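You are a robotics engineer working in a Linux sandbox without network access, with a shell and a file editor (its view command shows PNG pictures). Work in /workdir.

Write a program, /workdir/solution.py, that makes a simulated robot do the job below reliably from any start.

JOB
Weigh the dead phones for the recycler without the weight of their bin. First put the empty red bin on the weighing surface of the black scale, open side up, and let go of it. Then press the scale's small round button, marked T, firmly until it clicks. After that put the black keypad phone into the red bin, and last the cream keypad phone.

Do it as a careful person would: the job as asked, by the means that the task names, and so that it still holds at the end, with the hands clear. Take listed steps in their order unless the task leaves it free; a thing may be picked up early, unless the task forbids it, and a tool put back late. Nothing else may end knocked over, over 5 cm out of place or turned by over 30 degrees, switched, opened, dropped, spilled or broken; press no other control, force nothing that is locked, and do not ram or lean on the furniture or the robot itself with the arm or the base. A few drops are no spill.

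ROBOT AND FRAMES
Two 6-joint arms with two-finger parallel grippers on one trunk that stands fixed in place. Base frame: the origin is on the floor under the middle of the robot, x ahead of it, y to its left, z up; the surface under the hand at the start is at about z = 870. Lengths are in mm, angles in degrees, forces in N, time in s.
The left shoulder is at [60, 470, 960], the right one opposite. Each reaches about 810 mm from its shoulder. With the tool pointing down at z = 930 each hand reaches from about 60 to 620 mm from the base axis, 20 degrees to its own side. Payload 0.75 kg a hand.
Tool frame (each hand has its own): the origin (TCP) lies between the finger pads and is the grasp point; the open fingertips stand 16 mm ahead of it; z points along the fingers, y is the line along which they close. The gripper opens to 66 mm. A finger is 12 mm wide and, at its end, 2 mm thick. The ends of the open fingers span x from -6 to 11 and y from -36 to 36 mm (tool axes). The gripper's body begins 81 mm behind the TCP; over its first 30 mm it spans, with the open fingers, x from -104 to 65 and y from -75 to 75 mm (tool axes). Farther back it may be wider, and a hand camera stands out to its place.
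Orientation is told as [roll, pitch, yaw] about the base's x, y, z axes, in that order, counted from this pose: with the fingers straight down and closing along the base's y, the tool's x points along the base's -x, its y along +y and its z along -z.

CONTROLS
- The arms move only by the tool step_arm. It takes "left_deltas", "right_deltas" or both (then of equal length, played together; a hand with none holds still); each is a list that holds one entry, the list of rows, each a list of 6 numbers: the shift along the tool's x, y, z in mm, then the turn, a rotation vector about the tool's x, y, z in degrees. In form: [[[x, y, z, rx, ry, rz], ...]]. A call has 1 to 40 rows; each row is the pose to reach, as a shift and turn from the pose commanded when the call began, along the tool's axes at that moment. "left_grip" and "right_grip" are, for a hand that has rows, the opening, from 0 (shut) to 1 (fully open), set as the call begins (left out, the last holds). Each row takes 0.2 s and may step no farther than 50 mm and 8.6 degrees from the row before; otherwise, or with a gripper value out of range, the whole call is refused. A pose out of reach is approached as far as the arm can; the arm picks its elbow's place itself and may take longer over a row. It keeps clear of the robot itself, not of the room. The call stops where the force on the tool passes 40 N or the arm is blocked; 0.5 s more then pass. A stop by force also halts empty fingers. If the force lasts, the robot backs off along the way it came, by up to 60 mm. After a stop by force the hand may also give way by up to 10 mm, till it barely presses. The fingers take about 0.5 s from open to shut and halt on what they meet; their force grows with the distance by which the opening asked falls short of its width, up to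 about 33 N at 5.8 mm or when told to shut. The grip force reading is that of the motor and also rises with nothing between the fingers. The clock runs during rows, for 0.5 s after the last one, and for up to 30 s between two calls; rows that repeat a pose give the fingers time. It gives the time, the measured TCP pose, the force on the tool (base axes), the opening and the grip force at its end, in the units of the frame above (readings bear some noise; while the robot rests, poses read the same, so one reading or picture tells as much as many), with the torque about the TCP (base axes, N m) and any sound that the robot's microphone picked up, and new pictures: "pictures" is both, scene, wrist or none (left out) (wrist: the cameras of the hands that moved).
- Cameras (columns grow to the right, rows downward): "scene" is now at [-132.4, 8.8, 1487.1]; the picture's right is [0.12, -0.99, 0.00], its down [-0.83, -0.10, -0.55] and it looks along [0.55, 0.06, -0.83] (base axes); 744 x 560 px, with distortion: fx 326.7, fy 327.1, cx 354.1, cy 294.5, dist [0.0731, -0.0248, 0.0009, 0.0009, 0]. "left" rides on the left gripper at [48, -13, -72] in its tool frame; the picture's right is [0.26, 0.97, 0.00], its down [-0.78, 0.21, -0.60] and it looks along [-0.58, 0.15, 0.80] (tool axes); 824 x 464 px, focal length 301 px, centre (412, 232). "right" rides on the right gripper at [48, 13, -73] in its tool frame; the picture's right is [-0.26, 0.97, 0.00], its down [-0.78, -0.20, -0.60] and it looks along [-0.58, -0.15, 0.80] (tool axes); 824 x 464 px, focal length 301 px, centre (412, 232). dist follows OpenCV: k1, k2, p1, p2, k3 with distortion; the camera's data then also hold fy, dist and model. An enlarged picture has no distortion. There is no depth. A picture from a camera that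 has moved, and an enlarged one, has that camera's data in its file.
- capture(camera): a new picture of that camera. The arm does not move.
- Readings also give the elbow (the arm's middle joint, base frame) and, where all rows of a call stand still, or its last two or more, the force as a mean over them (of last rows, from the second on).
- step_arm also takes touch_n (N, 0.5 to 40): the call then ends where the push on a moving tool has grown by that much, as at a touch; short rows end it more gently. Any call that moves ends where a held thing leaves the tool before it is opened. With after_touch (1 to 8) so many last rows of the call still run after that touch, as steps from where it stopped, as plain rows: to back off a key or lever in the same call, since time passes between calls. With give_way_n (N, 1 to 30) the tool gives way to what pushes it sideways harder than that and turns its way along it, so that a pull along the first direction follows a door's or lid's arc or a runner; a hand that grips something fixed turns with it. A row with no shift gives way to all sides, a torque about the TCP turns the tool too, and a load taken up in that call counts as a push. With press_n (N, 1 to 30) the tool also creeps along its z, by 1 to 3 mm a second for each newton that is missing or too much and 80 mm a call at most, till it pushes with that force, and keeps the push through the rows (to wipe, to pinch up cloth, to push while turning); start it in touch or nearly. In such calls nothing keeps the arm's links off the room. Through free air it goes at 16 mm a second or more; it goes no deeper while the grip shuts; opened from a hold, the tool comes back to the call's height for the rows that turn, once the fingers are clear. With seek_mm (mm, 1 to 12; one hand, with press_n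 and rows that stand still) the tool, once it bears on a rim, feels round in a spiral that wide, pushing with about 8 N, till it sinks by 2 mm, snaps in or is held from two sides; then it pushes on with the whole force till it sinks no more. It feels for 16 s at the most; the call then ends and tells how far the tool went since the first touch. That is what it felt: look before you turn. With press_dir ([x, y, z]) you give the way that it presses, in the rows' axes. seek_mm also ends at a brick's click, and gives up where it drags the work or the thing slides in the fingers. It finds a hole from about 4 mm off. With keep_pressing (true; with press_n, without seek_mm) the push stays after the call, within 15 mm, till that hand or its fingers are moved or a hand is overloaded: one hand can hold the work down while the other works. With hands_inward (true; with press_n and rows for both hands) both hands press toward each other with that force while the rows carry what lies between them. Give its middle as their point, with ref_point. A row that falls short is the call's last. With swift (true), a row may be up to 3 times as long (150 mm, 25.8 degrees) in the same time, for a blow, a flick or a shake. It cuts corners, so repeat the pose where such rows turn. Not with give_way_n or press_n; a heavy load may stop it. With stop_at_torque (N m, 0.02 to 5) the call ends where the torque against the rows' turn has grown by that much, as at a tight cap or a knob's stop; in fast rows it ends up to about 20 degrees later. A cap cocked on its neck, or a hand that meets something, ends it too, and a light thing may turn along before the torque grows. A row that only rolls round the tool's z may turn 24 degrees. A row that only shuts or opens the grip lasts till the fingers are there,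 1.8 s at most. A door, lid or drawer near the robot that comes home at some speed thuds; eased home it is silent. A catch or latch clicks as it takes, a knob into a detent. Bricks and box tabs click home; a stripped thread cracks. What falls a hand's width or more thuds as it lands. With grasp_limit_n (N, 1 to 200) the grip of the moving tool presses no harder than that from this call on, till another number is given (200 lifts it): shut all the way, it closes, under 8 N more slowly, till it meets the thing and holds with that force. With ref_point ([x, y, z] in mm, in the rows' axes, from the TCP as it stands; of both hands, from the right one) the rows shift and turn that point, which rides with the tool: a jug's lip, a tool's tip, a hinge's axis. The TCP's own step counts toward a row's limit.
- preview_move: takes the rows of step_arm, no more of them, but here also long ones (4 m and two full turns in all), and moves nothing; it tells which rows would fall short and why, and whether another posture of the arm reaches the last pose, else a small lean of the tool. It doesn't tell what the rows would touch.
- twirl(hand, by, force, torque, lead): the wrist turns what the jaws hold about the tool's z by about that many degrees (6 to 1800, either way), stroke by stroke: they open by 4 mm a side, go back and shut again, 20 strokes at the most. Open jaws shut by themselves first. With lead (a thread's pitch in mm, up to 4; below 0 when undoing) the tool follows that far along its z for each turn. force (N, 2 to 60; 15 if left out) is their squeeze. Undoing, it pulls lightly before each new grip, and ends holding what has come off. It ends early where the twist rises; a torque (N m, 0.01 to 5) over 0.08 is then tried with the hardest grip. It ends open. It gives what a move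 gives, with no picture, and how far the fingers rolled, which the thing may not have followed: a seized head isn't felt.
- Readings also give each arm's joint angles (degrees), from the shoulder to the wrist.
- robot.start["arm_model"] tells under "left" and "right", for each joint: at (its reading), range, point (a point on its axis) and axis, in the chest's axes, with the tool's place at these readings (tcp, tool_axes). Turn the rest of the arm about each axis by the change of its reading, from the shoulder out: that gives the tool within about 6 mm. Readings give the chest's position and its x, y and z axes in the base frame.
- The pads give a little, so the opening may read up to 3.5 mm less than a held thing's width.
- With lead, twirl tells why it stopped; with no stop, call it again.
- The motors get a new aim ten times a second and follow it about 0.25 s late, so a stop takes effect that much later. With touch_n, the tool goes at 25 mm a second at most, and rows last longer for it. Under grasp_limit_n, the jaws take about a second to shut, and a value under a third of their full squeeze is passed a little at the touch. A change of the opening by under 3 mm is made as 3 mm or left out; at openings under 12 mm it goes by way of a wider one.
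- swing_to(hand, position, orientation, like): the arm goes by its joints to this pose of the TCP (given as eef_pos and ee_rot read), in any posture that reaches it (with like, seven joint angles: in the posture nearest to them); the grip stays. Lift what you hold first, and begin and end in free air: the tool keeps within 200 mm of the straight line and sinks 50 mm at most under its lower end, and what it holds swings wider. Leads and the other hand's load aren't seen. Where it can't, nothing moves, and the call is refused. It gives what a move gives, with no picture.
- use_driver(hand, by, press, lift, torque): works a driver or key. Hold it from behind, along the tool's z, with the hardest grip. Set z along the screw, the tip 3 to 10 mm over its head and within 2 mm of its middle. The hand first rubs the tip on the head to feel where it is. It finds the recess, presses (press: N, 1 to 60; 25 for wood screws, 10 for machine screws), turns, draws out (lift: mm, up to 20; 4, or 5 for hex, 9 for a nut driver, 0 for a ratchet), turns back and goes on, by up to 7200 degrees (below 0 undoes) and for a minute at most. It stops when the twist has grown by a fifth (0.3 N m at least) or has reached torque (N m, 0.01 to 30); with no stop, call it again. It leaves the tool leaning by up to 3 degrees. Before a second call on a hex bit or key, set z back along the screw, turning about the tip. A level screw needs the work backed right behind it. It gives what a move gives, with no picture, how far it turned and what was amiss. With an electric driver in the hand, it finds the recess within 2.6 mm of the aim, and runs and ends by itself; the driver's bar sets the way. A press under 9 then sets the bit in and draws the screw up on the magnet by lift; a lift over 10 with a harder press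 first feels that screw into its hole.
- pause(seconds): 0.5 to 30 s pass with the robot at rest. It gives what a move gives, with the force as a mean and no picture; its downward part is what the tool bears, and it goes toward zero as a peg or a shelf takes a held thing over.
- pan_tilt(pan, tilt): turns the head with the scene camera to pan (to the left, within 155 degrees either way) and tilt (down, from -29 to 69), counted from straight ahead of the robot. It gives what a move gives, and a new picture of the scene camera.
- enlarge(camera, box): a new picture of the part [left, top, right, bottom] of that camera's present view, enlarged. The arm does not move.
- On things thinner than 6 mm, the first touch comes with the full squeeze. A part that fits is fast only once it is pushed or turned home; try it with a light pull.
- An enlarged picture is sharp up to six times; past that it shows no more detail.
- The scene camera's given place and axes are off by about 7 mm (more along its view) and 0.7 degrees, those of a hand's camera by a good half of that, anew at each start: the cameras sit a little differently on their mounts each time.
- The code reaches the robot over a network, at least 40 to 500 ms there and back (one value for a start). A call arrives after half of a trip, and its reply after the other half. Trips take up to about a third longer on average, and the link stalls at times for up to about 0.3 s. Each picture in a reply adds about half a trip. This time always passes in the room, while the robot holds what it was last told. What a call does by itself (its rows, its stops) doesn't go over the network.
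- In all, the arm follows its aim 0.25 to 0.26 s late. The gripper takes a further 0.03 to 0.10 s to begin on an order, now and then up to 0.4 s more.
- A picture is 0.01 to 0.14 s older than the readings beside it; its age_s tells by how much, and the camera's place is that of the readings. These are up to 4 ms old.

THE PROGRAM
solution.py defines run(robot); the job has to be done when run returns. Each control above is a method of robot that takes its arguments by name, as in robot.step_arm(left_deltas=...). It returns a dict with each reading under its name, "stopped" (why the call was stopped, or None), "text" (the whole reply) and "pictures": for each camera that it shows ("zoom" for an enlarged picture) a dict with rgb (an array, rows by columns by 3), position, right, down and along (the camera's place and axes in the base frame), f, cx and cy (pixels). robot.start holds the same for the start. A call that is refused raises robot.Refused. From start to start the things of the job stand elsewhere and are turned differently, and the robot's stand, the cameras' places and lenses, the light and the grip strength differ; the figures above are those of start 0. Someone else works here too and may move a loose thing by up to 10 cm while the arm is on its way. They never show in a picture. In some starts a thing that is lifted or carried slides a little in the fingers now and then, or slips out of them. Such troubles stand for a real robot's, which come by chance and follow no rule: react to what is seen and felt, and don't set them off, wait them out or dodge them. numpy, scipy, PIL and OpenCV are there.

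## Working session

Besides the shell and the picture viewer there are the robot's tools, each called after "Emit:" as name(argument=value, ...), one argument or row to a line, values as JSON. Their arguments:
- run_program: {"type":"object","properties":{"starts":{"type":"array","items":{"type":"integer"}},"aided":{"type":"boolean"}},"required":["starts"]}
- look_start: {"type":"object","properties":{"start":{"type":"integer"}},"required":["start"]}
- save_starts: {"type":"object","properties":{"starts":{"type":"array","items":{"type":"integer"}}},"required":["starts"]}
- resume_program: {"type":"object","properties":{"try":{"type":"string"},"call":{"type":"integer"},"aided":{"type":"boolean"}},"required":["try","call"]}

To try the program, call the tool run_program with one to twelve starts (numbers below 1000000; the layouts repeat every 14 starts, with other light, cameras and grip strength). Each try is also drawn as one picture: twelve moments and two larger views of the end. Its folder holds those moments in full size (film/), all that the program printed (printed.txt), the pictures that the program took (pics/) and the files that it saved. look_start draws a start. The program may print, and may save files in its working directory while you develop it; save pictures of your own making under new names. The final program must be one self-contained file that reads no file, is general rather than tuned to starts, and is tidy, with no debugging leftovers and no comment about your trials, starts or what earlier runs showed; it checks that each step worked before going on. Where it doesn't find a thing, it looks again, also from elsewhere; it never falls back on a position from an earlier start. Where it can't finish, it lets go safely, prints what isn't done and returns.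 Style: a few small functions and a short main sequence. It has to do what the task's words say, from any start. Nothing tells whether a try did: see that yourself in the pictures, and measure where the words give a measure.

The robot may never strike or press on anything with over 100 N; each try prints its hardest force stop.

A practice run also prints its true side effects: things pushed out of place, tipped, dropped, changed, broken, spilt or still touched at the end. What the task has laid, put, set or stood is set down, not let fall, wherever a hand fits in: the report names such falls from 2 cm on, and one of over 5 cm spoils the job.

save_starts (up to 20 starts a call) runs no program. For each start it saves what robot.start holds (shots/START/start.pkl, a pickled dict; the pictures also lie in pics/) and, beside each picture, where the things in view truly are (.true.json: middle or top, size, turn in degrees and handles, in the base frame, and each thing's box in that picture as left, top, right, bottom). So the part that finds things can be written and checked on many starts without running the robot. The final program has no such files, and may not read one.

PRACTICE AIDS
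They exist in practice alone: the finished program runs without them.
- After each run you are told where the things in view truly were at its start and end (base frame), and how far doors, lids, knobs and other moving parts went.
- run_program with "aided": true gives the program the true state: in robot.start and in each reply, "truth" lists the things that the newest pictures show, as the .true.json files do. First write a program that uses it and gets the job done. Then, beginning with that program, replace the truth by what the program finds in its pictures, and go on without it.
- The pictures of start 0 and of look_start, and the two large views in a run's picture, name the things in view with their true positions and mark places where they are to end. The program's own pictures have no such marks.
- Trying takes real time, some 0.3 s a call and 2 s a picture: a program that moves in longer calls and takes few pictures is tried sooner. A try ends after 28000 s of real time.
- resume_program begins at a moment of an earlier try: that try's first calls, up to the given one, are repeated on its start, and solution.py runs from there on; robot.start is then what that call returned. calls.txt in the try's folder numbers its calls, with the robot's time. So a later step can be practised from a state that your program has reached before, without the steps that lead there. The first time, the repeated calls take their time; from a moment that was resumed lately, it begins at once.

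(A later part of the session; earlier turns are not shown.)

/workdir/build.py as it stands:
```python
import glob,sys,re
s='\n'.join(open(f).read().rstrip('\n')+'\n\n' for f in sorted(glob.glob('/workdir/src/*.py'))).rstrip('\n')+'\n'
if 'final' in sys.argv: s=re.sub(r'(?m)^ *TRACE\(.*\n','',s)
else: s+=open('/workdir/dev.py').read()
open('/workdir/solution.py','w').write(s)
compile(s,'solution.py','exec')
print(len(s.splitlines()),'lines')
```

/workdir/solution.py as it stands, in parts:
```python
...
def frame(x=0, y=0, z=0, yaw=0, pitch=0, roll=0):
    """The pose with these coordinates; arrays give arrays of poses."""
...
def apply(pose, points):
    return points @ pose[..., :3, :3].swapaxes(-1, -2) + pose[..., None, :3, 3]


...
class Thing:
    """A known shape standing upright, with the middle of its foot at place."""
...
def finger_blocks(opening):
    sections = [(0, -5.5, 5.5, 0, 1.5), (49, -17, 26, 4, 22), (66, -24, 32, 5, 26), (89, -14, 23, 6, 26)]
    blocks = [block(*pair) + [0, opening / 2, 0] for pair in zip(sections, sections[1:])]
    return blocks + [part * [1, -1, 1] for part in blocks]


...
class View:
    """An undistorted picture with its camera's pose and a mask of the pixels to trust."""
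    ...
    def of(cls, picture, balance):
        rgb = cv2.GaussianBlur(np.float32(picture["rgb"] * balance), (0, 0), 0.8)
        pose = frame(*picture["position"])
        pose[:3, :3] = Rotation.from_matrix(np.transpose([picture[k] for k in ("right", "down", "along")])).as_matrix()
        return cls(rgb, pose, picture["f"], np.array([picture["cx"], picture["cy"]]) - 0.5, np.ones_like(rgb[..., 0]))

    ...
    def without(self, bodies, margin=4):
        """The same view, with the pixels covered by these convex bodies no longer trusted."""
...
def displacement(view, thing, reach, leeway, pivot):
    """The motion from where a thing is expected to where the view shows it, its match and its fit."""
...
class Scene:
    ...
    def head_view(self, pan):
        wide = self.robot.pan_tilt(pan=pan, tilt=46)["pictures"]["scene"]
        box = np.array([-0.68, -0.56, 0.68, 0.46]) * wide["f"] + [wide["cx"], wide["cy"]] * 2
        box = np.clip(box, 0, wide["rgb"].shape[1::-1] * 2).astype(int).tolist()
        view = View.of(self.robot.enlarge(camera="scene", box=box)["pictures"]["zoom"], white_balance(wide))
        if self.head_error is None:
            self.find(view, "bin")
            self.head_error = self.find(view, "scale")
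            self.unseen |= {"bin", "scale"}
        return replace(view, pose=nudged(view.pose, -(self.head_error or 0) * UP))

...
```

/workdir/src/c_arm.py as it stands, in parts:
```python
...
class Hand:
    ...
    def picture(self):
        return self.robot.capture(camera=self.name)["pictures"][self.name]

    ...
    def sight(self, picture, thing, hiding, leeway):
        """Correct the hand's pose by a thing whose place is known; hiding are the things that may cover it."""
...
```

Emit:
run_program(
  starts=[70003],
)

```text
start 70003: the program ran to its end; ended at 32 s after 18 calls; force stops 0; side effects: none; picture: runs/025_start70003/film.png
truly, at the start (base frame, mm): scrap bin middle [365.0, 271.0, 915.0], turned -6.0 degrees; parts scale pan top [475.0, 71.0, 888.0], turned -90.0 degrees; parts scale tare button middle [371.0, 17.0, 889.0], slid to -0.0 (shut 0.0, open 2.0); black keypad phone middle [494.0, -125.0, 877.0], turned 21.0 degrees; cream keypad phone middle [267.0, -34.0, 876.0], turned 10.0 degrees; parts scale middle [457.0, 71.0, 879.0], turned -90.0 degrees; top left parts cabinet drawer middle [713.0, 203.0, 1104.0], slid to 0.0 (shut 0.0, open 125.0); rubber stamp middle [296.0, -148.0, 909.0], turned 92.0 degrees; top second parts cabinet drawer middle [712.0, 106.0, 1104.0], slid to 0.0 (shut 0.0, open 125.0); middle left parts cabinet drawer middle [713.0, 203.0, 1007.0], slid to 0.0 (shut 0.0, open 125.0); middle second parts cabinet drawer middle [712.0, 106.0, 1007.0], slid to 0.0 (shut 0.0, open 125.0); top third parts cabinet drawer middle [712.0, 9.0, 1104.0], slid to 0.0 (shut 0.0, open 125.0)
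truly, at the end (base frame, mm): scrap bin middle [365.0, 271.0, 915.0], turned -6.0 degrees; parts scale pan top [475.0, 71.0, 888.0], turned -90.0 degrees; parts scale tare button middle [371.0, 17.0, 889.0], slid to -0.0 (shut 0.0, open 2.0); black keypad phone middle [494.0, -125.0, 877.0], turned 21.0 degrees; cream keypad phone middle [267.0, -34.0, 876.0], turned 10.0 degrees; parts scale middle [457.0, 71.0, 879.0], turned -90.0 degrees; top stock chest drawer middle [467.0, 58.0, 744.0], slid to 0.0 (shut 0.0, open 445.0); rubber stamp middle [296.0, -148.0, 909.0], turned 92.0 degrees; bottom left parts cabinet drawer middle [713.0, 203.0, 910.0], slid to 0.0 (shut 0.0, open 125.0); middle left parts cabinet drawer middle [713.0, 203.0, 1007.0], slid to 0.0 (shut 0.0, open 125.0); bottom second parts cabinet drawer middle [712.0, 106.0, 910.0], slid to 0.0 (shut 0.0, open 125.0); second stock chest drawer middle [467.0, 58.0, 609.0], slid to 0.0 (shut 0.0, open 445.0); middle second parts cabinet drawer middle [712.0, 106.0, 1007.0], slid to 0.0 (shut 0.0, open 125.0); top left parts cabinet drawer middle [713.0, 203.0, 1104.0], slid to 0.0 (shut 0.0, open 125.0); bottom third parts cabinet drawer middle [712.0, 9.0, 910.0], slid to 0.0 (shut 0.0, open 125.0); top second parts cabinet drawer middle [712.0, 106.0, 1104.0], slid to 0.0 (shut 0.0, open 125.0)
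truly, parts that move: parts scale tare button slides from 0 (shut) to 2 (open) mm: -0 at the start, -0 to -0 on the way, -0 at the end; top left parts cabinet drawer slides from 0 (shut) to 125 (open) mm: 0 at the start, 0 to 0 on the way, 0 at the end; top second parts cabinet drawer slides from 0 (shut) to 125 (open) mm: 0 at the start, 0 to 0 on the way, 0 at the end; middle left parts cabinet drawer slides from 0 (shut) to 125 (open) mm: 0 at the start, 0 to 0 on the way, 0 at the end; middle second parts cabinet drawer slides from 0 (shut) to 125 (open) mm: 0 at the start, 0 to 0 on the way, 0 at the end; top third parts cabinet drawer slides from 0 (shut) to 125 (open) mm: 0 at the start, 0 to 0 on the way, 0 at the end; bottom left parts cabinet drawer slides from 0 (shut) to 125 (open) mm: 0 at the start, 0 to 0 on the way, 0 at the end; top stock chest drawer slides from 0 (shut) to 445 (open) mm: 0 at the start, 0 to 0 on the way, 0 at the end
```

```bash
cd /workdir && python build.py final && cmp solution.py old/final_14of14.py && echo same-as-tested && export OMP_NUM_THREADS=1 OPENBLAS_NUM_THREADS=1 && cat runs/024_start70003/pics/019_left.json | head -c 500; echo; cat > shifted.py <<'E'
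import pickle,json,glob,numpy as np,cv2
import solution as S
from solution import *
np.set_printoptions(precision=1,suppress=True)
def test(e,png,thing):
    j=json.load(open(png[:-4]+'.json')); rgb=cv2.imread(png)[...,::-1]
    L=LOG[[i for i,x in enumerate(LOG) if x[1] is e][0]-1][2]['pictures'][e['hand']]
    v=replace(View.of(dict(L,rgb=rgb),e['balance']),pose=e['pose']@e['mount']).without([apply(e['pose'],p) for p in finger_blocks(e['opening'])],6)
    m,s,f=displacement(v,thing,35,np.array([9,9,6,4,3.5,3.5])*(20/45)**.5,frame(*e['pose'][:3,3]))
    return round(s,2),round(float(f),2),round(float(norm((inv(m)@e['pose']-e['pose'])[:3,3])),1)
LOG=pickle.load(open('runs/025_start70003/log.pkl','rb'))
e=[x[1] for x in LOG if x[0]=='sight'][2]; t=Thing(*e['thing'])
print('unmoved',test(e,sorted(glob.glob('runs/025_start70003/pics/*_left.png'))[-1],t))
print('moved  ',test(e,'runs/024_start70003/pics/019_left.png',t))
E
python shifted.py
```

```text
1172 lines
same-as-tested
{"position": [306.1, 189.6, 1071.8], "right": [-0.1476, 0.9889, -0.0186], "down": [0.7878, 0.1289, 0.6023], "along": [0.598, 0.0743, -0.7981], "f": 301.4, "cx": 412.0, "cy": 232.0, "age_s": 0.083}
unmoved (0.89, 0.95, 1.9)
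moved   (0.67, 0.65, 7.6)
```

```bash
cd /workdir && cmp solution.py old/final_14of14.py && wc -l solution.py && ls runs | tail -5 && cat src/e_steps.py
```

```text
1172 solution.py
024_start70003
024_start70004
024_start70005
024_start70006
025_start70003
# ---------------------------------------------------------------- the steps

def raised(pose, height):
    return nudged(pose, (height - pose[2, 3]) * UP)


def overhead(hand, scene, pose):
    """The pose lifted above what stands on the counter, and drawn back from the cabinet."""
    pose = raised(pose, max(OVERHEAD_Z, pose[2, 3]))
    gap = scene["cabinet"].gap(apply(hand.within_reach(pose, SPARE_REACH), hand.points(FULL_OPENING))).min()
    return hand.within_reach(nudged(pose, min(gap - 25, 0) * scene["cabinet"].pose[:3, 0]), SPARE_REACH)


def travel(hand, scene, goal):
    hand.follow(route(hand, goal, scene.others(hand.load and hand.load.name) + [scene.counter]))


def rise(hand):
    if hand.pose[2, 3] < OVERHEAD_Z - 15:
        hand.go(hand.within_reach(raised(hand.pose, OVERHEAD_Z), SPARE_REACH), 7)


def park(hand, scene):
    rise(hand)
    travel(hand, scene, hand.home)


def look_at(hand, scene, thing, pose):
    """A picture of a thing from some way back along the fingers, with the hand turned as in pose."""
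    ahead, back = min(thing.size[0] / 3, 33), 85 if hand.load else 135
    lookout = nudged(pose, thing.place + thing.size[2] * UP - pose[:3, 3]) @ frame(-ahead, 0, back)
    travel(hand, scene, overhead(hand, scene, hand.within_reach(lookout, SPARE_REACH, back)))
    return hand.picture()


def approach(hand, scene, thing, pose, hiding):
    """Bring the fingertips to a pose at a thing, looking at it from afar and twice more on the way down."""
    top = thing.place[2] + thing.size[2]
    picture = look_at(hand, scene, thing, pose)
    scene.confirm(scene.things.get(thing.name, scene["bin"]))
    hand.sight(picture, thing, hiding, 45)
    hand.go(hand.within_reach(raised(pose, max(OVERHEAD_Z, top + 80)), SPARE_REACH))
    for height in (60, 22):
        hand.go(raised(pose, top + height))
        hand.sight(hand.picture(), thing, hiding, 20)
    hand.go(raised(pose, top + 12))
    hand.go(pose, 6, free=False)


def pick(hand, scene, thing, plan):
    """Grip a thing, slide it clear of its neighbours, make sure that it is held and lift it."""
    hand.grip(grip_opening(thing))
    approach(hand, scene, thing, plan.grasp, [] if thing.name == "bin" else scene.others(thing.name, "cabinet"))
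    hand.grip(0)
    hand.load, hand.hold = thing, plan.hold @ inv(plan.grasp) @ hand.pose
    hand.go(plan_withdrawal(hand, scene), 5, free=False)
    hand.go(nudged(hand.pose, 16 * UP), 5, free=False)
    hand.check_load(hand.picture())
    rise(hand)


def let_go(hand, scene, place, yaw):
    hand.grip(release_opening(hand.load))
    scene.note(replace(hand.load, place=place, yaw=yaw))
    hand.load = None
    rise(hand)


def set_down(hand, scene, site, planned):
    """Carry the load to a site, lower it near the planned spot and let go."""
    if site.name == "scale":
        scene.confirm(site)
    elif site.name == "bin":
        picture = look_at(hand, scene, site, planned @ hand.hold)
        hand.check_load(picture)
        hand.sight(picture, site, [], 45)
    spot = plan_release(hand, scene, site, planned)
    travel(hand, scene, overhead(hand, scene, spot @ hand.hold))
    picture = hand.picture()
    hand.check_load(picture)
    if site.name == "bin":
        hand.sight(picture, site, [], 20)
    hand.go(hand.within_reach(raised(spot @ hand.hold, OVERHEAD_Z - 15), SPARE_REACH))
    hand.go(nudged(spot @ hand.hold, -2 * UP), 6, free=False)
    floor = site.place[2] + {"scale": SEAT[2], "bin": BIN_WALL, "counter": 0}[site.name]
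    let_go(hand, scene, np.r_[spot[:2, 3], floor], heading(spot[:, 0]))


def transfer(scene, thing, plan):
    TRACE('plan', thing.name, plan)
    pick(plan.hand, scene, thing, plan)
    set_down(plan.hand, scene, plan.site, plan.spot)


def nearest(hands, thing):
    return min(hands, key=lambda hand: norm(thing.place - hand.shoulder))


def best_plan(hands, scene, thing, site, taker=None):
    near = [hand for hand in hands if hand is nearest(hands, thing) or norm(thing.place - hand.shoulder) < 740]
    return min((plan_transfer(hand, scene, thing, site, taker) for hand in near), key=lambda plan: plan.cost)


def plan_stowing(hands, scene, phone):
    """A plan that takes a phone to the bin, or to a place on the counter from where that is much easier."""
    direct = best_plan(hands, scene, phone, scene["bin"])
    if direct.cost < 75:
        return direct
    relay = best_plan(hands, scene, phone, scene.counter, nearest(hands, scene["bin"]))
    moved = replace(phone, place=np.r_[relay.spot[:2, 3], COUNTER_Z], yaw=heading(relay.spot[:, 0]))
    onward = best_plan(hands, scene, moved, scene["bin"])
    TRACE('relay', direct.cost, relay.cost, onward.cost)
    return relay if 20 + relay.cost / 2 + onward.cost < direct.cost else direct


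def bin_seated(scene, slack):
    """Whether the bin stands squarely on the weighing surface, clear of the display and the button."""
    x, y, _ = scene["scale"].local(scene["bin"].place) - SEAT
    return max(-x - 10, x - 18, abs(y) - 18, abs(wrap(scene["bin"].yaw - scene["scale"].yaw, 180)) - 8) < slack


def place_bin(hands, scene, slack=8.0):
    """Put the bin on the scale, unless it already stands there."""
    if not bin_seated(scene, slack):
        transfer(scene, scene["bin"], best_plan(hands, scene, scene["bin"], scene["scale"]))
        settle(hands, scene)
        TRACE('seat', scene["scale"].local(scene["bin"].place) - SEAT, scene["bin"].yaw - scene["scale"].yaw)
    if not bin_seated(scene, slack):
        raise Trouble("the bin does not stand squarely on the scale")


def press_tare(hands, scene):
    """Push the button down with shut fingers, harder each time, until it is heard to click."""
    place_bin(hands, scene)
    pose, _, hand = min(((*plan_press(hand, scene), hand) for hand in hands), key=lambda plan: plan[1])
    hand.grip(0)
    hand.clicked = False
    approach(hand, scene, Thing("display", scene["scale"].world(DISPLAY), scene["scale"].yaw), pose, [scene["bin"]])
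    for depth in range(10, 51, 8):
        hand.follow(nudged(pose, -depth * UP)[None], free=False)
        if hand.clicked:
            hand.follow(nudged(pose, 10 * UP)[None], free=False)
            return
    raise Trouble("the button did not click")


def seen_in_bin(hand, scene, name):
    """Whether a hand camera shows a phone in the bin, from any of three sides."""
    for turn in (0, 35, -35):
        picture = look_at(hand, scene, scene["bin"], frame(yaw=heading(scene["bin"].place - hand.shoulder) + turn))
        hand.sight(picture, scene["bin"], [], 45)
        if scene.find_in_bin(hand.view(picture, hand.pose), name):
            return True
    return False


def scout(hands, scene, name):
    """Search the counter with the hand cameras for a phone that the head camera does not see."""
    views = []
    for hand in hands:
        for x in (-220, -110, 0, 100):
            mark = Thing(name, scene.counter.world(np.array([x, 200 * hand.side, 70])))
            picture = look_at(hand, scene, mark, scene.counter.pose)
            views.append(hand.view(picture, hand.pose))
        park(hand, scene)
    if all(scene.find(view, name, least) is None for least in (0.65, CERTAIN, LIKELY) for view in views):
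        raise Trouble(f"the {name} is not to be seen")


def stow(hands, scene, name):
    """Put a phone in the bin, by way of a handier place on the counter if no hand can do so at once."""
    hand = nearest(hands, scene["bin"])
    for _ in range(4):
        if scene.stowed(name) or name in scene.unseen:
            if seen_in_bin(hand, scene, name):
                return
            scene.forget(name)
        settle(hands, scene)
        place_bin(hands, scene)
        if name in scene.unseen:
            scout(hands, scene, name)
        plan = plan_stowing(hands, scene, scene[name])
        transfer(scene, scene[name], plan)
        hand = plan.hand
    raise Trouble(f"the {name} is not in the bin")


def settle(hands, scene):
    """Put back what the hands still hold, park them and look at the counter anew."""
    for hand, other in (hands, hands[::-1]):
        if hand.mount is None:
            hand.calibrate()
        if not hand.shift.any():
            # Most of a hand's measured shift is the head camera's error, which both hands share.
            hand.shift = other.shift
    away = [hand for hand in hands if norm(hand.pose[:2, 3] - hand.home[:2, 3]) > 60]
    for hand in away:
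        if hand.load and hand.holding():
            rise(hand)
            set_down(hand, scene, scene["scale"] if hand.load.name == "bin" else scene.counter, hand.load.pose)
        hand.load = None
        park(hand, scene)
    if away or scene.unseen:
        scene.survey()


def attempt(step, hands, scene):
    """Whether a step works within a few goes, each begun with a fresh look at the counter."""
    for _ in range(8):
        try:
            settle(hands, scene)
            step(hands, scene)
            return True
        except Trouble as trouble:
            print(f"Setback: {trouble}")
    return False


def give_up(hands, scene):
    """Put back what the hands hold or, failing that, lower it where it is until it rests and let go."""
    if not attempt(settle, hands, scene):
        for hand in filter(lambda hand: hand.load, hands):
            with suppress(Trouble):
                hand.go(raised(hand.pose, COUNTER_Z + hand.hold[2, 3]), 3, free=False)
            with suppress(Trouble):
                hand.grip(release_opening(hand.load))
                rise(hand)


def run(robot):
    scene, hands = Scene(robot), [Hand(robot, "left"), Hand(robot, "right")]
    steps = {"put the bin on the scale": partial(place_bin, slack=0.0),
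             "press the tare button": press_tare,
             "put the black phone in the bin": partial(stow, name="black phone"),
             "put the cream phone in the bin": partial(stow, name="cream phone"),
             "leave the bin on the scale with the hands clear": place_bin}
    for index, step in enumerate(steps.values()):
        if not attempt(step, hands, scene):
            give_up(hands, scene)
            print("Not done:", "; ".join(list(steps)[index:]))
            return
```

```bash
cd /workdir && cat src/c_arm.py
```

```text
# ---------------------------------------------------------------- the arms

def eased(count):
    return (1 - np.cos(np.linspace(0, np.pi, count + 1)[1:])) / 2


def strides(poses):
    """Shift and turn of the tool from each pose to the next."""
    steps = inv(poses[:-1] @ TOOL) @ poses[1:] @ TOOL
    return norm(steps[:, :3, 3], axis=1), norm(turn_of(steps), axis=1)


class Hand:
    """One arm with its gripper and camera. Poses are true ones: the measured error is allowed for."""

    def __init__(self, robot, name):
        self.robot, self.name, self.reading = robot, name, robot.start
        self.side = 1 if name == "left" else -1
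        self.shoulder = np.add(robot.start["chest position"], robot.start["arm_model"][name]["point"][1])
        self.home = frame(255, 440 * self.side, COUNTER_Z + 195)
        self.body = edge_points(body_blocks(self.side))
        self.aim, self.reach = self.read_pose, REACH
        self.sag, self.friction, self.slack = SAG.copy(), FRICTION.copy(), np.zeros(6)
        self.shift, self.twist = np.zeros(3), np.zeros(3)
        self.mount = self.balance = None
        self.load = self.hold = None
        self.clicked = False

    @property
    def read_pose(self):
        place, angles = self.reading[f"{self.name}_eef_pos"], self.reading[f"{self.name}_ee_rot"]
        return frame(*place, *angles[::-1]) @ frame(*-TOOL[:3, 3])

    @property
    def pose(self):
        return nudged(self.read_pose, self.shift, self.twist)

    @property
    def opening(self):
        return self.reading[f"{self.name}_opening"]

    def points(self, opening):
        return np.vstack([finger_points(round(opening)), self.body])

    def wrist(self, poses):
        """The way from the shoulder to the wrist joint."""
        return apply(nudged(poses, -self.shift, -self.twist), WRIST[None])[..., 0, :] - self.shoulder

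    def within_reach(self, poses, spare=0.0, ahead=0.0):
        """The poses, leaned as far as the arm's length needs about a point so far ahead of the fingertips."""
        pivot = frame(z=-ahead)
        for _ in range(6):
            wrist = self.wrist(poses)
            excess = np.maximum(norm(wrist, axis=-1, keepdims=True) - self.reach + spare, 0)
            if excess.max() < 0.5:
                break
            lean = np.minimum(62 * excess / (WRIST[2] + ahead), 15)
            poses = nudged(poses @ pivot, np.zeros(3), unit(np.cross(wrist, poses[..., :3, 2])) * lean) @ inv(pivot)
        return poses

    def joints(self, poses):
        """Joint angles, from the shoulder out, for poses as the motors read them."""
        wrist = apply(poses, WRIST[None])[..., 0, :] - self.shoulder
        span = np.minimum(norm(wrist, axis=-1), UPPER_ARM + FOREARM - 0.1)
        upper = np.arccos((UPPER_ARM ** 2 + span ** 2 - FOREARM ** 2) / (2 * UPPER_ARM * span))
        upper = -np.degrees(upper + np.arcsin(unit(wrist)[..., 2]))
        elbow = np.degrees(np.arccos((span ** 2 - UPPER_ARM ** 2 - FOREARM ** 2) / (2 * UPPER_ARM * FOREARM)))
        rest = inv(frame(yaw=heading(wrist), pitch=upper + elbow)) @ poses @ frame(pitch=90)
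        rest = Rotation.from_matrix(rest[..., :3, :3].reshape(-1, 3, 3)).as_euler("XYX", degrees=True)
        return np.concatenate([np.stack([heading(wrist), upper, elbow], -1), rest.reshape(wrist.shape)], -1)

    def poses_at(self, joints):
        waist, upper, elbow, forearm, pitch, roll = joints.T
        return (frame(*self.shoulder, waist, upper) @ frame(UPPER_ARM, pitch=elbow) @ frame(FOREARM, roll=forearm)
                @ frame(pitch=pitch, roll=roll) @ frame(pitch=-90) @ frame(*-WRIST))

    def spelled(self, pose):
        """A pose's coordinates, its yaw counted the way round that the last joint can turn."""
        values, outward = coordinates(pose), heading(pose[:3, 3] - self.shoulder)
        values[3] = outward + wrap(values[3] - outward)
        return values

    def command(self, poses, **options):
        """Send poses to the arm as they are."""
        steps = inv(self.aim @ TOOL) @ poses @ TOOL
        rows = np.c_[steps[:, :3, 3], turn_of(steps)].tolist()
        try:
            self.reading = self.robot.step_arm(**{f"{self.name}_deltas": [rows]}, **options)
        except self.robot.Refused as refusal:
            raise Trouble(f"a move of the {self.name} arm was refused: {refusal}") from refusal
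        self.aim = poses[-1]
        self.clicked |= "click" in self.reading["text"]
        if self.reading["stopped"]:
            self.aim, self.slack = self.read_pose, np.zeros(6)
            raise Trouble(f"the {self.name} arm was stopped: {self.reading['stopped']}")

    def lead(self, poses, free):
        """Move along poses, leading each joint by its lag; a move through free air teaches that lag."""
        wanted = self.joints(nudged(self.within_reach(poses), -self.shift, -self.twist))
        aims = [self.joints(self.aim)]
        for joints, step in zip(wanted, np.diff([self.joints(self.read_pose), *wanted], axis=0)):
            self.slack = np.clip(self.slack + step / 0.08, -1, 1)
            ends = np.array([aims[-1], joints + self.sag + self.friction * self.slack])
            shift, turn = strides(self.poses_at(ends))
            aims.extend(np.linspace(*ends, 2 + int(max(shift[0] / 42, turn[0] / 7.5)))[1:])
        for first in range(1, len(aims), 40):
            self.command(self.poses_at(np.array(aims[first:first + 40])))
        if free:
            miss = np.clip(wanted[-1] - self.joints(self.read_pose), -2, 2)
            self.sag += 0.7 * miss
            self.friction = np.clip(self.friction + 0.3 * miss * self.slack, 0.5 * FRICTION, 1.6 * FRICTION)

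    def follow(self, poses, free=True):
        """Move along poses. A stretched arm's friction reads as a high force, so it goes on less stretched."""
        for tries_left in (2, 1, 0):
            try:
                return self.lead(poses, free)
            except Trouble:
                if not tries_left or "force" not in self.reading["stopped"] or norm(self.wrist(self.pose)) < 545:
                    raise
                self.reach = max(self.reach - 6, REACH - 24)
                poses = poses[norm((poses - self.pose)[:, :3, 3], axis=1).argmin():]

    def go(self, goal, step=10.0, free=True):
        """Move straight to a pose."""
        start, end = self.spelled(self.pose), self.spelled(goal)
        count = 2 + int(max(norm((end - start)[:3]) / step, norm((end - start)[3:]) / 3))
        self.follow(frame(*(start + np.outer(eased(count), end - start)).T), free)

    def grip(self, opening):
        self.command(np.array([self.aim] * 3), **{f"{self.name}_grip": min(opening / FULL_OPENING, 1.0)})

    def picture(self):
        return self.robot.capture(camera=self.name)["pictures"][self.name]

    def calibrate(self):
        """Find how the camera really sits on the hand, turning the hand for a better background if need be."""
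        found = []
        for yaw in (0, 40, -40):
            self.go(self.home @ frame(yaw=yaw), 20)
            picture = self.picture()
            self.balance = white_balance(picture)
            view = View.of(picture, self.balance)
            found.append(mounting(replace(view, pose=inv(self.read_pose) @ view.pose), self.opening))
            if found[-1][1] > 0.8:
                break
        self.mount = max(found, key=lambda result: result[1])[0]

    def view(self, picture, pose):
        """The picture as seen from a hand at that pose, without the fingers."""
        view = replace(View.of(picture, self.balance), pose=pose @ self.mount)
        return view.without([apply(pose, part) for part in finger_blocks(self.opening)], 6)

    def sight(self, picture, thing, hiding, leeway):
        """Correct the hand's pose by a thing whose place is known; hiding are the things that may cover it."""
        view = self.view(picture, self.pose).without([other.body() for other in hiding], 6)
        if self.load:
            view = view.without([apply(self.pose @ inv(self.hold), self.load.shell())], 10)
        likely = np.array([9, 9, 6, 4, 3.5, 3.5]) * (leeway / 45) ** 0.5
        motion, score, fitting = displacement(view, thing, leeway + 15, likely, frame(*self.pose[:3, 3]))
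        pose = inv(motion) @ self.pose
        TRACE('sight', self, view, thing, motion, score, fitting)
        if score < 0.4 or fitting < 0.55 or norm((pose - self.pose)[:3, 3]) > leeway:
            raise Trouble(f"the {thing.name} is not where it was expected")
        self.shift, self.twist = (pose - self.read_pose)[:3, 3], turn_of(pose @ inv(self.read_pose))

    def holding(self):
        width = BIN_WALL if self.load.name == "bin" else self.load.size[1]
        return self.opening > 0.8 and abs(self.opening - width) < 9

    def check_load(self, picture):
        """Make sure that the fingers still hold their load, and see how a phone now sits in them."""
        if not self.holding():
            raise Trouble(f"the {self.load.name} is not in the fingers")
        if self.load.name != "bin":
            pose = self.load.pose @ self.hold
            view = self.view(picture, pose)
            motion, score, fitting = displacement(view, self.load, 20, [5, 3, 4, 3, 5, 3], pose)
            TRACE('load', self, view, self.load, motion, score, fitting)
            if score > 0.35 and fitting > 0.55:
                self.hold = inv(motion @ self.load.pose) @ pose
```

```bash
cd /workdir && export OMP_NUM_THREADS=1 OPENBLAS_NUM_THREADS=1 && python - <<'E'
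import re
p='src/c_arm.py'; s=open(p).read()
s=s.replace("def sight(self, picture, thing, hiding, leeway):","def sight(self, picture, thing, hiding, leeway, least_fit=0.55):")
s=s.replace("if score < 0.4 or fitting < 0.55 or norm((pose - self.pose)","if score < 0.4 or fitting < least_fit or norm((pose - self.pose)")
open(p,'w').write(s)
p='src/e_steps.py'; s=open(p).read()
s=s.replace("        hand.sight(hand.picture(), thing, hiding, 20)\n","        hand.sight(hand.picture(), thing, hiding, 20, 0.75 if thing.name == \"bin\" else 0.55)\n")
open(p,'w').write(s)
E
python build.py final && diff solution.py old/final_14of14.py; awk 'length>120' solution.py | wc -l; python -c "import solution"
```

```text
1172 lines
713c713
<     def sight(self, picture, thing, hiding, leeway, least_fit=0.55):
---
>     def sight(self, picture, thing, hiding, leeway):
721c721
<         if score < 0.4 or fitting < least_fit or norm((pose - self.pose)[:3, 3]) > leeway:
---
>         if score < 0.4 or fitting < 0.55 or norm((pose - self.pose)[:3, 3]) > leeway:
979c979
<         hand.sight(hand.picture(), thing, hiding, 20, 0.75 if thing.name == "bin" else 0.55)
---
>         hand.sight(hand.picture(), thing, hiding, 20)
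0
```

Emit:
run_program(
  starts=[70007,70008,70009,70010,70011,70012,70013],
)

```text
start 70007: the program ran to its end; ended at 323 s after 138 calls; force stops 0; side effects: none; picture: runs/026_start70007/film.png
truly, at the start (base frame, mm): scrap bin middle [412.0, 328.0, 915.0], turned -169.0 degrees; parts scale pan top [474.0, 133.0, 888.0], turned -90.0 degrees; parts scale tare button middle [371.0, 77.0, 889.0], slid to -0.0 (shut 0.0, open 2.0); black keypad phone middle [531.0, -149.0, 877.0], turned -79.0 degrees; cream keypad phone middle [398.0, -9.0, 876.0], turned 104.0 degrees; parts scale middle [456.0, 133.0, 879.0], turned -90.0 degrees; rubber stamp middle [298.0, -89.0, 909.0], turned 92.0 degrees; top left parts cabinet drawer middle [710.0, 249.0, 1104.0], slid to 0.0 (shut 0.0, open 125.0); top second parts cabinet drawer middle [711.0, 152.0, 1104.0], slid to 0.0 (shut 0.0, open 125.0)
truly, at the end (base frame, mm): scrap bin middle [482.0, 133.0, 933.0], turned -90.0 degrees; parts scale pan top [474.0, 133.0, 888.0], turned -90.0 degrees; parts scale tare button middle [371.0, 77.0, 889.0], slid to -0.0 (shut 0.0, open 2.0); black keypad phone middle [482.0, 119.0, 899.0], turned -180.0 degrees; cream keypad phone middle [486.0, 159.0, 912.0], turned 103.0 degrees; rubber stamp middle [298.0, -89.0, 909.0], turned 92.0 degrees; parts scale middle [456.0, 133.0, 879.0], turned -90.0 degrees
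truly, parts that move: parts scale tare button slides from 0 (shut) to 2 (open) mm: -0 at the start, -0 to 2 on the way, -0 at the end; top left parts cabinet drawer slides from 0 (shut) to 125 (open) mm: 0 at the start, 0 to 0 on the way, 0 at the end; top second parts cabinet drawer slides from 0 (shut) to 125 (open) mm: 0 at the start, 0 to 0 on the way, 0 at the end; middle left parts cabinet drawer slides from 0 (shut) to 125 (open) mm: 0 at the start, 0 to 0 on the way, 0 at the end; middle second parts cabinet drawer slides from 0 (shut) to 125 (open) mm: 0 at the start, 0 to 0 on the way, 0 at the end; bottom left parts cabinet drawer slides from 0 (shut) to 125 (open) mm: 0 at the start, 0 to 0 on the way, 0 at the end; bottom second parts cabinet drawer slides from 0 (shut) to 125 (open) mm: 0 at the start, 0 to 0 on the way, 0 at the end; top third parts cabinet drawer slides from 0 (shut) to 125 (open) mm: 0 at the start, 0 to 0 on the way, 0 at the end

start 70008: the program ran to its end; ended at 285 s after 134 calls; force stops 0; side effects: none; picture: runs/026_start70008/film.png
truly, at the start (base frame, mm): scrap bin middle [509.0, 198.0, 915.0], turned -35.0 degrees; parts scale pan top [425.0, -8.0, 888.0], turned -95.0 degrees; parts scale tare button middle [317.0, -53.0, 889.0], slid to -0.0 (shut 0.0, open 2.0); black keypad phone middle [494.0, -181.0, 877.0], turned 108.0 degrees; cream keypad phone middle [256.0, -144.0, 876.0], turned 80.0 degrees; rubber stamp middle [228.0, -211.0, 909.0], turned 87.0 degrees; parts scale middle [407.0, -7.0, 879.0], turned -95.0 degrees; top right parts cabinet drawer middle [688.0, -149.0, 1104.0], slid to 0.0 (shut 0.0, open 125.0)
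truly, at the end (base frame, mm): scrap bin middle [432.0, -12.0, 933.0], turned -95.0 degrees; parts scale tare button middle [317.0, -53.0, 889.0], slid to -0.0 (shut 0.0, open 2.0); black keypad phone middle [444.0, 6.0, 899.0], turned 173.0 degrees; cream keypad phone middle [433.0, -2.0, 912.0], turned 1.0 degrees; rubber stamp middle [228.0, -211.0, 909.0], turned 87.0 degrees
truly, parts that move: parts scale tare button slides from 0 (shut) to 2 (open) mm: -0 at the start, -0 to 2 on the way, -0 at the end; top right parts cabinet drawer slides from 0 (shut) to 125 (open) mm: 0 at the start, 0 to 0 on the way, 0 at the end; top left parts cabinet drawer slides from 0 (shut) to 125 (open) mm: 0 at the start, 0 to 0 on the way, 0 at the end; middle left parts cabinet drawer slides from 0 (shut) to 125 (open) mm: 0 at the start, 0 to 0 on the way, 0 at the end; top second parts cabinet drawer slides from 0 (shut) to 125 (open) mm: 0 at the start, 0 to 0 on the way, 0 at the end; middle second parts cabinet drawer slides from 0 (shut) to 125 (open) mm: 0 at the start, 0 to 0 on the way, 0 at the end; bottom left parts cabinet drawer slides from 0 (shut) to 125 (open) mm: 0 at the start, 0 to 0 on the way, 0 at the end; bottom second parts cabinet drawer slides from 0 (shut) to 125 (open) mm: 0 at the start, 0 to 0 on the way, 0 at the end
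Setback: the right arm was stopped: stopped in row 9 (right hand): the held thing left the tool; the commanded pose is now the measured one

start 70009: the program ran to its end; ended at 260 s after 113 calls; force stops 0; side effects: none; picture: runs/026_start70009/film.png
truly, at the start (base frame, mm): scrap bin middle [404.0, 170.0, 915.0], turned -1.0 degrees; parts scale pan top [440.0, -45.0, 888.0], turned -92.0 degrees; parts scale tare button middle [334.0, -96.0, 889.0], slid to -0.0 (shut 0.0, open 2.0); black keypad phone middle [523.0, -281.0, 877.0], turned -177.0 degrees; cream keypad phone middle [407.0, -303.0, 876.0], turned -92.0 degrees; rubber stamp middle [254.0, -258.0, 909.0], turned 90.0 degrees; parts scale middle [422.0, -44.0, 879.0], turned -92.0 degrees; top left parts cabinet drawer middle [682.0, 74.0, 1104.0], slid to 0.0 (shut 0.0, open 125.0); top third parts cabinet drawer middle [675.0, -120.0, 1104.0], slid to 0.0 (shut 0.0, open 125.0); top second parts cabinet drawer middle [679.0, -23.0, 1104.0], slid to 0.0 (shut 0.0, open 125.0); top right parts cabinet drawer middle [671.0, -217.0, 1104.0], slid to 0.0 (shut 0.0, open 125.0); middle left parts cabinet drawer middle [682.0, 74.0, 1007.0], slid to 0.0 (shut 0.0, open 125.0); middle third parts cabinet drawer middle [675.0, -120.0, 1007.0], slid to 0.0 (shut 0.0, open 125.0); middle second parts cabinet drawer middle [679.0, -23.0, 1007.0], slid to 0.0 (shut 0.0, open 125.0); middle right parts cabinet drawer middle [671.0, -217.0, 1007.0], slid to 0.0 (shut 0.0, open 125.0); top stock chest drawer middle [431.0, -63.0, 744.0], slid to 0.0 (shut 0.0, open 445.0)
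truly, at the end (base frame, mm): scrap bin middle [443.0, -44.0, 933.0], turned 87.0 degrees; parts scale tare button middle [334.0, -96.0, 889.0], slid to -0.0 (shut 0.0, open 2.0); black keypad phone middle [444.0, -35.0, 899.0], turned 178.0 degrees; cream keypad phone middle [440.0, -60.0, 912.0], turned -92.0 degrees; rubber stamp middle [254.0, -258.0, 909.0], turned 90.0 degrees
truly, parts that move: parts scale tare button slides from 0 (shut) to 2 (open) mm: -0 at the start, -0 to 2 on the way, -0 at the end; top left parts cabinet drawer slides from 0 (shut) to 125 (open) mm: 0 at the start, 0 to 0 on the way, 0 at the end; top third parts cabinet drawer slides from 0 (shut) to 125 (open) mm: 0 at the start, 0 to 0 on the way, 0 at the end; top second parts cabinet drawer slides from 0 (shut) to 125 (open) mm: 0 at the start, 0 to 0 on the way, 0 at the end; top right parts cabinet drawer slides from 0 (shut) to 125 (open) mm: 0 at the start, 0 to 0 on the way, 0 at the end; middle left parts cabinet drawer slides from 0 (shut) to 125 (open) mm: 0 at the start, 0 to 0 on the way, 0 at the end; middle third parts cabinet drawer slides from 0 (shut) to 125 (open) mm: 0 at the start, 0 to 0 on the way, 0 at the end; middle second parts cabinet drawer slides from 0 (shut) to 125 (open) mm: 0 at the start, 0 to 0 on the way, 0 at the end

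start 70010: the program ran to its end; ended at 241 s after 115 calls; force stops 0; side effects: none; picture: runs/026_start70010/film.png
truly, at the start (base frame, mm): scrap bin middle [502.0, 227.0, 915.0], turned 4.0 degrees; parts scale pan top [494.0, 5.0, 888.0], turned -93.0 degrees; parts scale tare button middle [387.0, -45.0, 889.0], slid to -0.0 (shut 0.0, open 2.0); black keypad phone middle [578.0, -256.0, 877.0], turned 18.0 degrees; cream keypad phone middle [437.0, -182.0, 876.0], turned 96.0 degrees; rubber stamp middle [306.0, -206.0, 909.0], turned 89.0 degrees; parts scale middle [476.0, 6.0, 879.0], turned -93.0 degrees
truly, at the end (base frame, mm): scrap bin middle [502.0, 0.0, 933.0], turned -92.0 degrees; parts scale pan top [494.0, 5.0, 888.0], turned -93.0 degrees; parts scale tare button middle [387.0, -45.0, 889.0], slid to -0.0 (shut 0.0, open 2.0); black keypad phone middle [512.0, -11.0, 899.0], turned -37.0 degrees; cream keypad phone middle [509.0, -14.0, 912.0], turned 141.0 degrees; rubber stamp middle [306.0, -206.0, 909.0], turned 89.0 degrees
truly, parts that move: parts scale tare button slides from 0 (shut) to 2 (open) mm: -0 at the start, -0 to 2 on the way, -0 at the end; top left parts cabinet drawer slides from 0 (shut) to 125 (open) mm: 0 at the start, 0 to 0 on the way, 0 at the end; middle left parts cabinet drawer slides from 0 (shut) to 125 (open) mm: 0 at the start, 0 to 0 on the way, 0 at the end; top second parts cabinet drawer slides from 0 (shut) to 125 (open) mm: 0 at the start, 0 to 0 on the way, 0 at the end; middle second parts cabinet drawer slides from 0 (shut) to 125 (open) mm: 0 at the start, 0 to 0 on the way, 0 at the end; bottom left parts cabinet drawer slides from 0 (shut) to 125 (open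) mm: 0 at the start, 0 to 0 on the way, 0 at the end; bottom second parts cabinet drawer slides from 0 (shut) to 125 (open) mm: 0 at the start, 0 to 0 on the way, 0 at the end; top third parts cabinet drawer slides from 0 (shut) to 125 (open) mm: 0 at the start, 0 to 0 on the way, 0 at the end

start 70011: the program ran to its end; ended at 265 s after 114 calls; force stops 0; side effects: none; picture: runs/026_start70011/film.png
truly, at the start (base frame, mm): scrap bin middle [530.0, 199.0, 915.0], turned 180.0 degrees; parts scale pan top [503.0, -4.0, 888.0], turned -92.0 degrees; parts scale tare button middle [397.0, -55.0, 889.0], slid to -0.0 (shut 0.0, open 2.0); black keypad phone middle [520.0, -164.0, 877.0], turned -141.0 degrees; cream keypad phone middle [390.0, -240.0, 876.0], turned 33.0 degrees; rubber stamp middle [317.0, -217.0, 909.0], turned 90.0 degrees; parts scale middle [485.0, -3.0, 879.0], turned -92.0 degrees
truly, at the end (base frame, mm): scrap bin middle [510.0, -6.0, 933.0], turned 85.0 degrees; parts scale tare button middle [397.0, -55.0, 889.0], slid to -0.0 (shut 0.0, open 2.0); black keypad phone middle [520.0, -19.0, 899.0], turned 143.0 degrees; cream keypad phone middle [514.0, 1.0, 912.0], turned -35.0 degrees; rubber stamp middle [317.0, -217.0, 909.0], turned 90.0 degrees
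truly, parts that move: parts scale tare button slides from 0 (shut) to 2 (open) mm: -0 at the start, -0 to 2 on the way, -0 at the end; top left parts cabinet drawer slides from 0 (shut) to 125 (open) mm: 0 at the start, 0 to 0 on the way, 0 at the end; middle left parts cabinet drawer slides from 0 (shut) to 125 (open) mm: 0 at the start, 0 to 0 on the way, 0 at the end; top second parts cabinet drawer slides from 0 (shut) to 125 (open) mm: 0 at the start, 0 to 0 on the way, 0 at the end; middle second parts cabinet drawer slides from 0 (shut) to 125 (open) mm: 0 at the start, 0 to 0 on the way, 0 at the end; bottom left parts cabinet drawer slides from 0 (shut) to 125 (open) mm: 0 at the start, 0 to 0 on the way, 0 at the end; bottom second parts cabinet drawer slides from 0 (shut) to 125 (open) mm: 0 at the start, 0 to 0 on the way, 0 at the end; top third parts cabinet drawer slides from 0 (shut) to 125 (open) mm: 0 at the start, 0 to 0 on the way, 0 at the end

start 70012: the program ran to its end; ended at 253 s after 115 calls; force stops 0; side effects: none; picture: runs/026_start70012/film.png
truly, at the start (base frame, mm): scrap bin middle [460.0, 193.0, 915.0], turned -5.0 degrees; parts scale pan top [541.0, -7.0, 888.0], turned -85.0 degrees; parts scale tare button middle [443.0, -71.0, 889.0], slid to -0.0 (shut 0.0, open 2.0); black keypad phone middle [595.0, -193.0, 877.0], turned 135.0 degrees; cream keypad phone middle [499.0, -230.0, 876.0], turned -159.0 degrees; rubber stamp middle [383.0, -242.0, 909.0], turned 97.0 degrees; parts scale middle [523.0, -9.0, 879.0], turned -85.0 degrees
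truly, at the end (base frame, mm): scrap bin middle [545.0, -8.0, 933.0], turned -85.0 degrees; parts scale tare button middle [443.0, -71.0, 889.0], slid to -0.0 (shut 0.0, open 2.0); black keypad phone middle [548.0, -16.0, 899.0], turned 149.0 degrees; cream keypad phone middle [560.0, -13.0, 912.0], turned 149.0 degrees; rubber stamp middle [383.0, -242.0, 909.0], turned 97.0 degrees
truly, parts that move: parts scale tare button slides from 0 (shut) to 2 (open) mm: -0 at the start, -0 to 2 on the way, -0 at the end; top left parts cabinet drawer slides from 0 (shut) to 125 (open) mm: 0 at the start, 0 to 0 on the way, 0 at the end; middle left parts cabinet drawer slides from 0 (shut) to 125 (open) mm: 0 at the start, 0 to 0 on the way, 0 at the end; top second parts cabinet drawer slides from 0 (shut) to 125 (open) mm: 0 at the start, 0 to 0 on the way, 0 at the end; middle second parts cabinet drawer slides from 0 (shut) to 125 (open) mm: 0 at the start, 0 to 0 on the way, 0 at the end; bottom left parts cabinet drawer slides from 0 (shut) to 125 (open) mm: 0 at the start, 0 to 0 on the way, 0 at the end; top stock chest drawer slides from 0 (shut) to 445 (open) mm: 0 at the start, 0 to 0 on the way, 0 at the end; bottom second parts cabinet drawer slides from 0 (shut) to 125 (open) mm: 0 at the start, 0 to 0 on the way, 0 at the end

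start 70013: the program ran to its end; ended at 339 s after 152 calls; force stops 0; side effects: none; picture: runs/026_start70013/film.png
truly, at the start (base frame, mm): scrap bin middle [536.0, 254.0, 915.0], turned -97.0 degrees; parts scale pan top [534.0, 26.0, 888.0], turned -92.0 degrees; parts scale tare button middle [428.0, -25.0, 889.0], slid to -0.0 (shut 0.0, open 2.0); black keypad phone middle [557.0, -141.0, 877.0], turned -10.0 degrees; cream keypad phone middle [431.0, -151.0, 876.0], turned 36.0 degrees; rubber stamp middle [348.0, -187.0, 909.0], turned 90.0 degrees; parts scale middle [516.0, 27.0, 879.0], turned -92.0 degrees
truly, at the end (base frame, mm): scrap bin middle [537.0, 21.0, 933.0], turned -93.0 degrees; parts scale pan top [534.0, 26.0, 888.0], turned -92.0 degrees; parts scale tare button middle [428.0, -25.0, 889.0], slid to -0.0 (shut 0.0, open 2.0); black keypad phone middle [544.0, 46.0, 899.0], turned -144.0 degrees; cream keypad phone middle [549.0, 21.0, 912.0], turned -35.0 degrees; rubber stamp middle [348.0, -187.0, 909.0], turned 90.0 degrees
truly, parts that move: parts scale tare button slides from 0 (shut) to 2 (open) mm: -0 at the start, -0 to 2 on the way, -0 at the end; top left parts cabinet drawer slides from 0 (shut) to 125 (open) mm: 0 at the start, 0 to 0 on the way, 0 at the end; middle left parts cabinet drawer slides from 0 (shut) to 125 (open) mm: 0 at the start, 0 to 0 on the way, 0 at the end; top second parts cabinet drawer slides from 0 (shut) to 125 (open) mm: 0 at the start, 0 to 0 on the way, 0 at the end; bottom left parts cabinet drawer slides from 0 (shut) to 125 (open) mm: 0 at the start, 0 to 0 on the way, 0 at the end; middle second parts cabinet drawer slides from 0 (shut) to 125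 (open) mm: 0 at the start, 0 to 0 on the way, 0 at the end; bottom second parts cabinet drawer slides from 0 (shut) to 125 (open) mm: 0 at the start, 0 to 0 on the way, 0 at the end; top third parts cabinet drawer slides from 0 (shut) to 125 (open) mm: 0 at the start, 0 to 0 on the way, 0 at the end
Setback: the bin is not where it was expected
```

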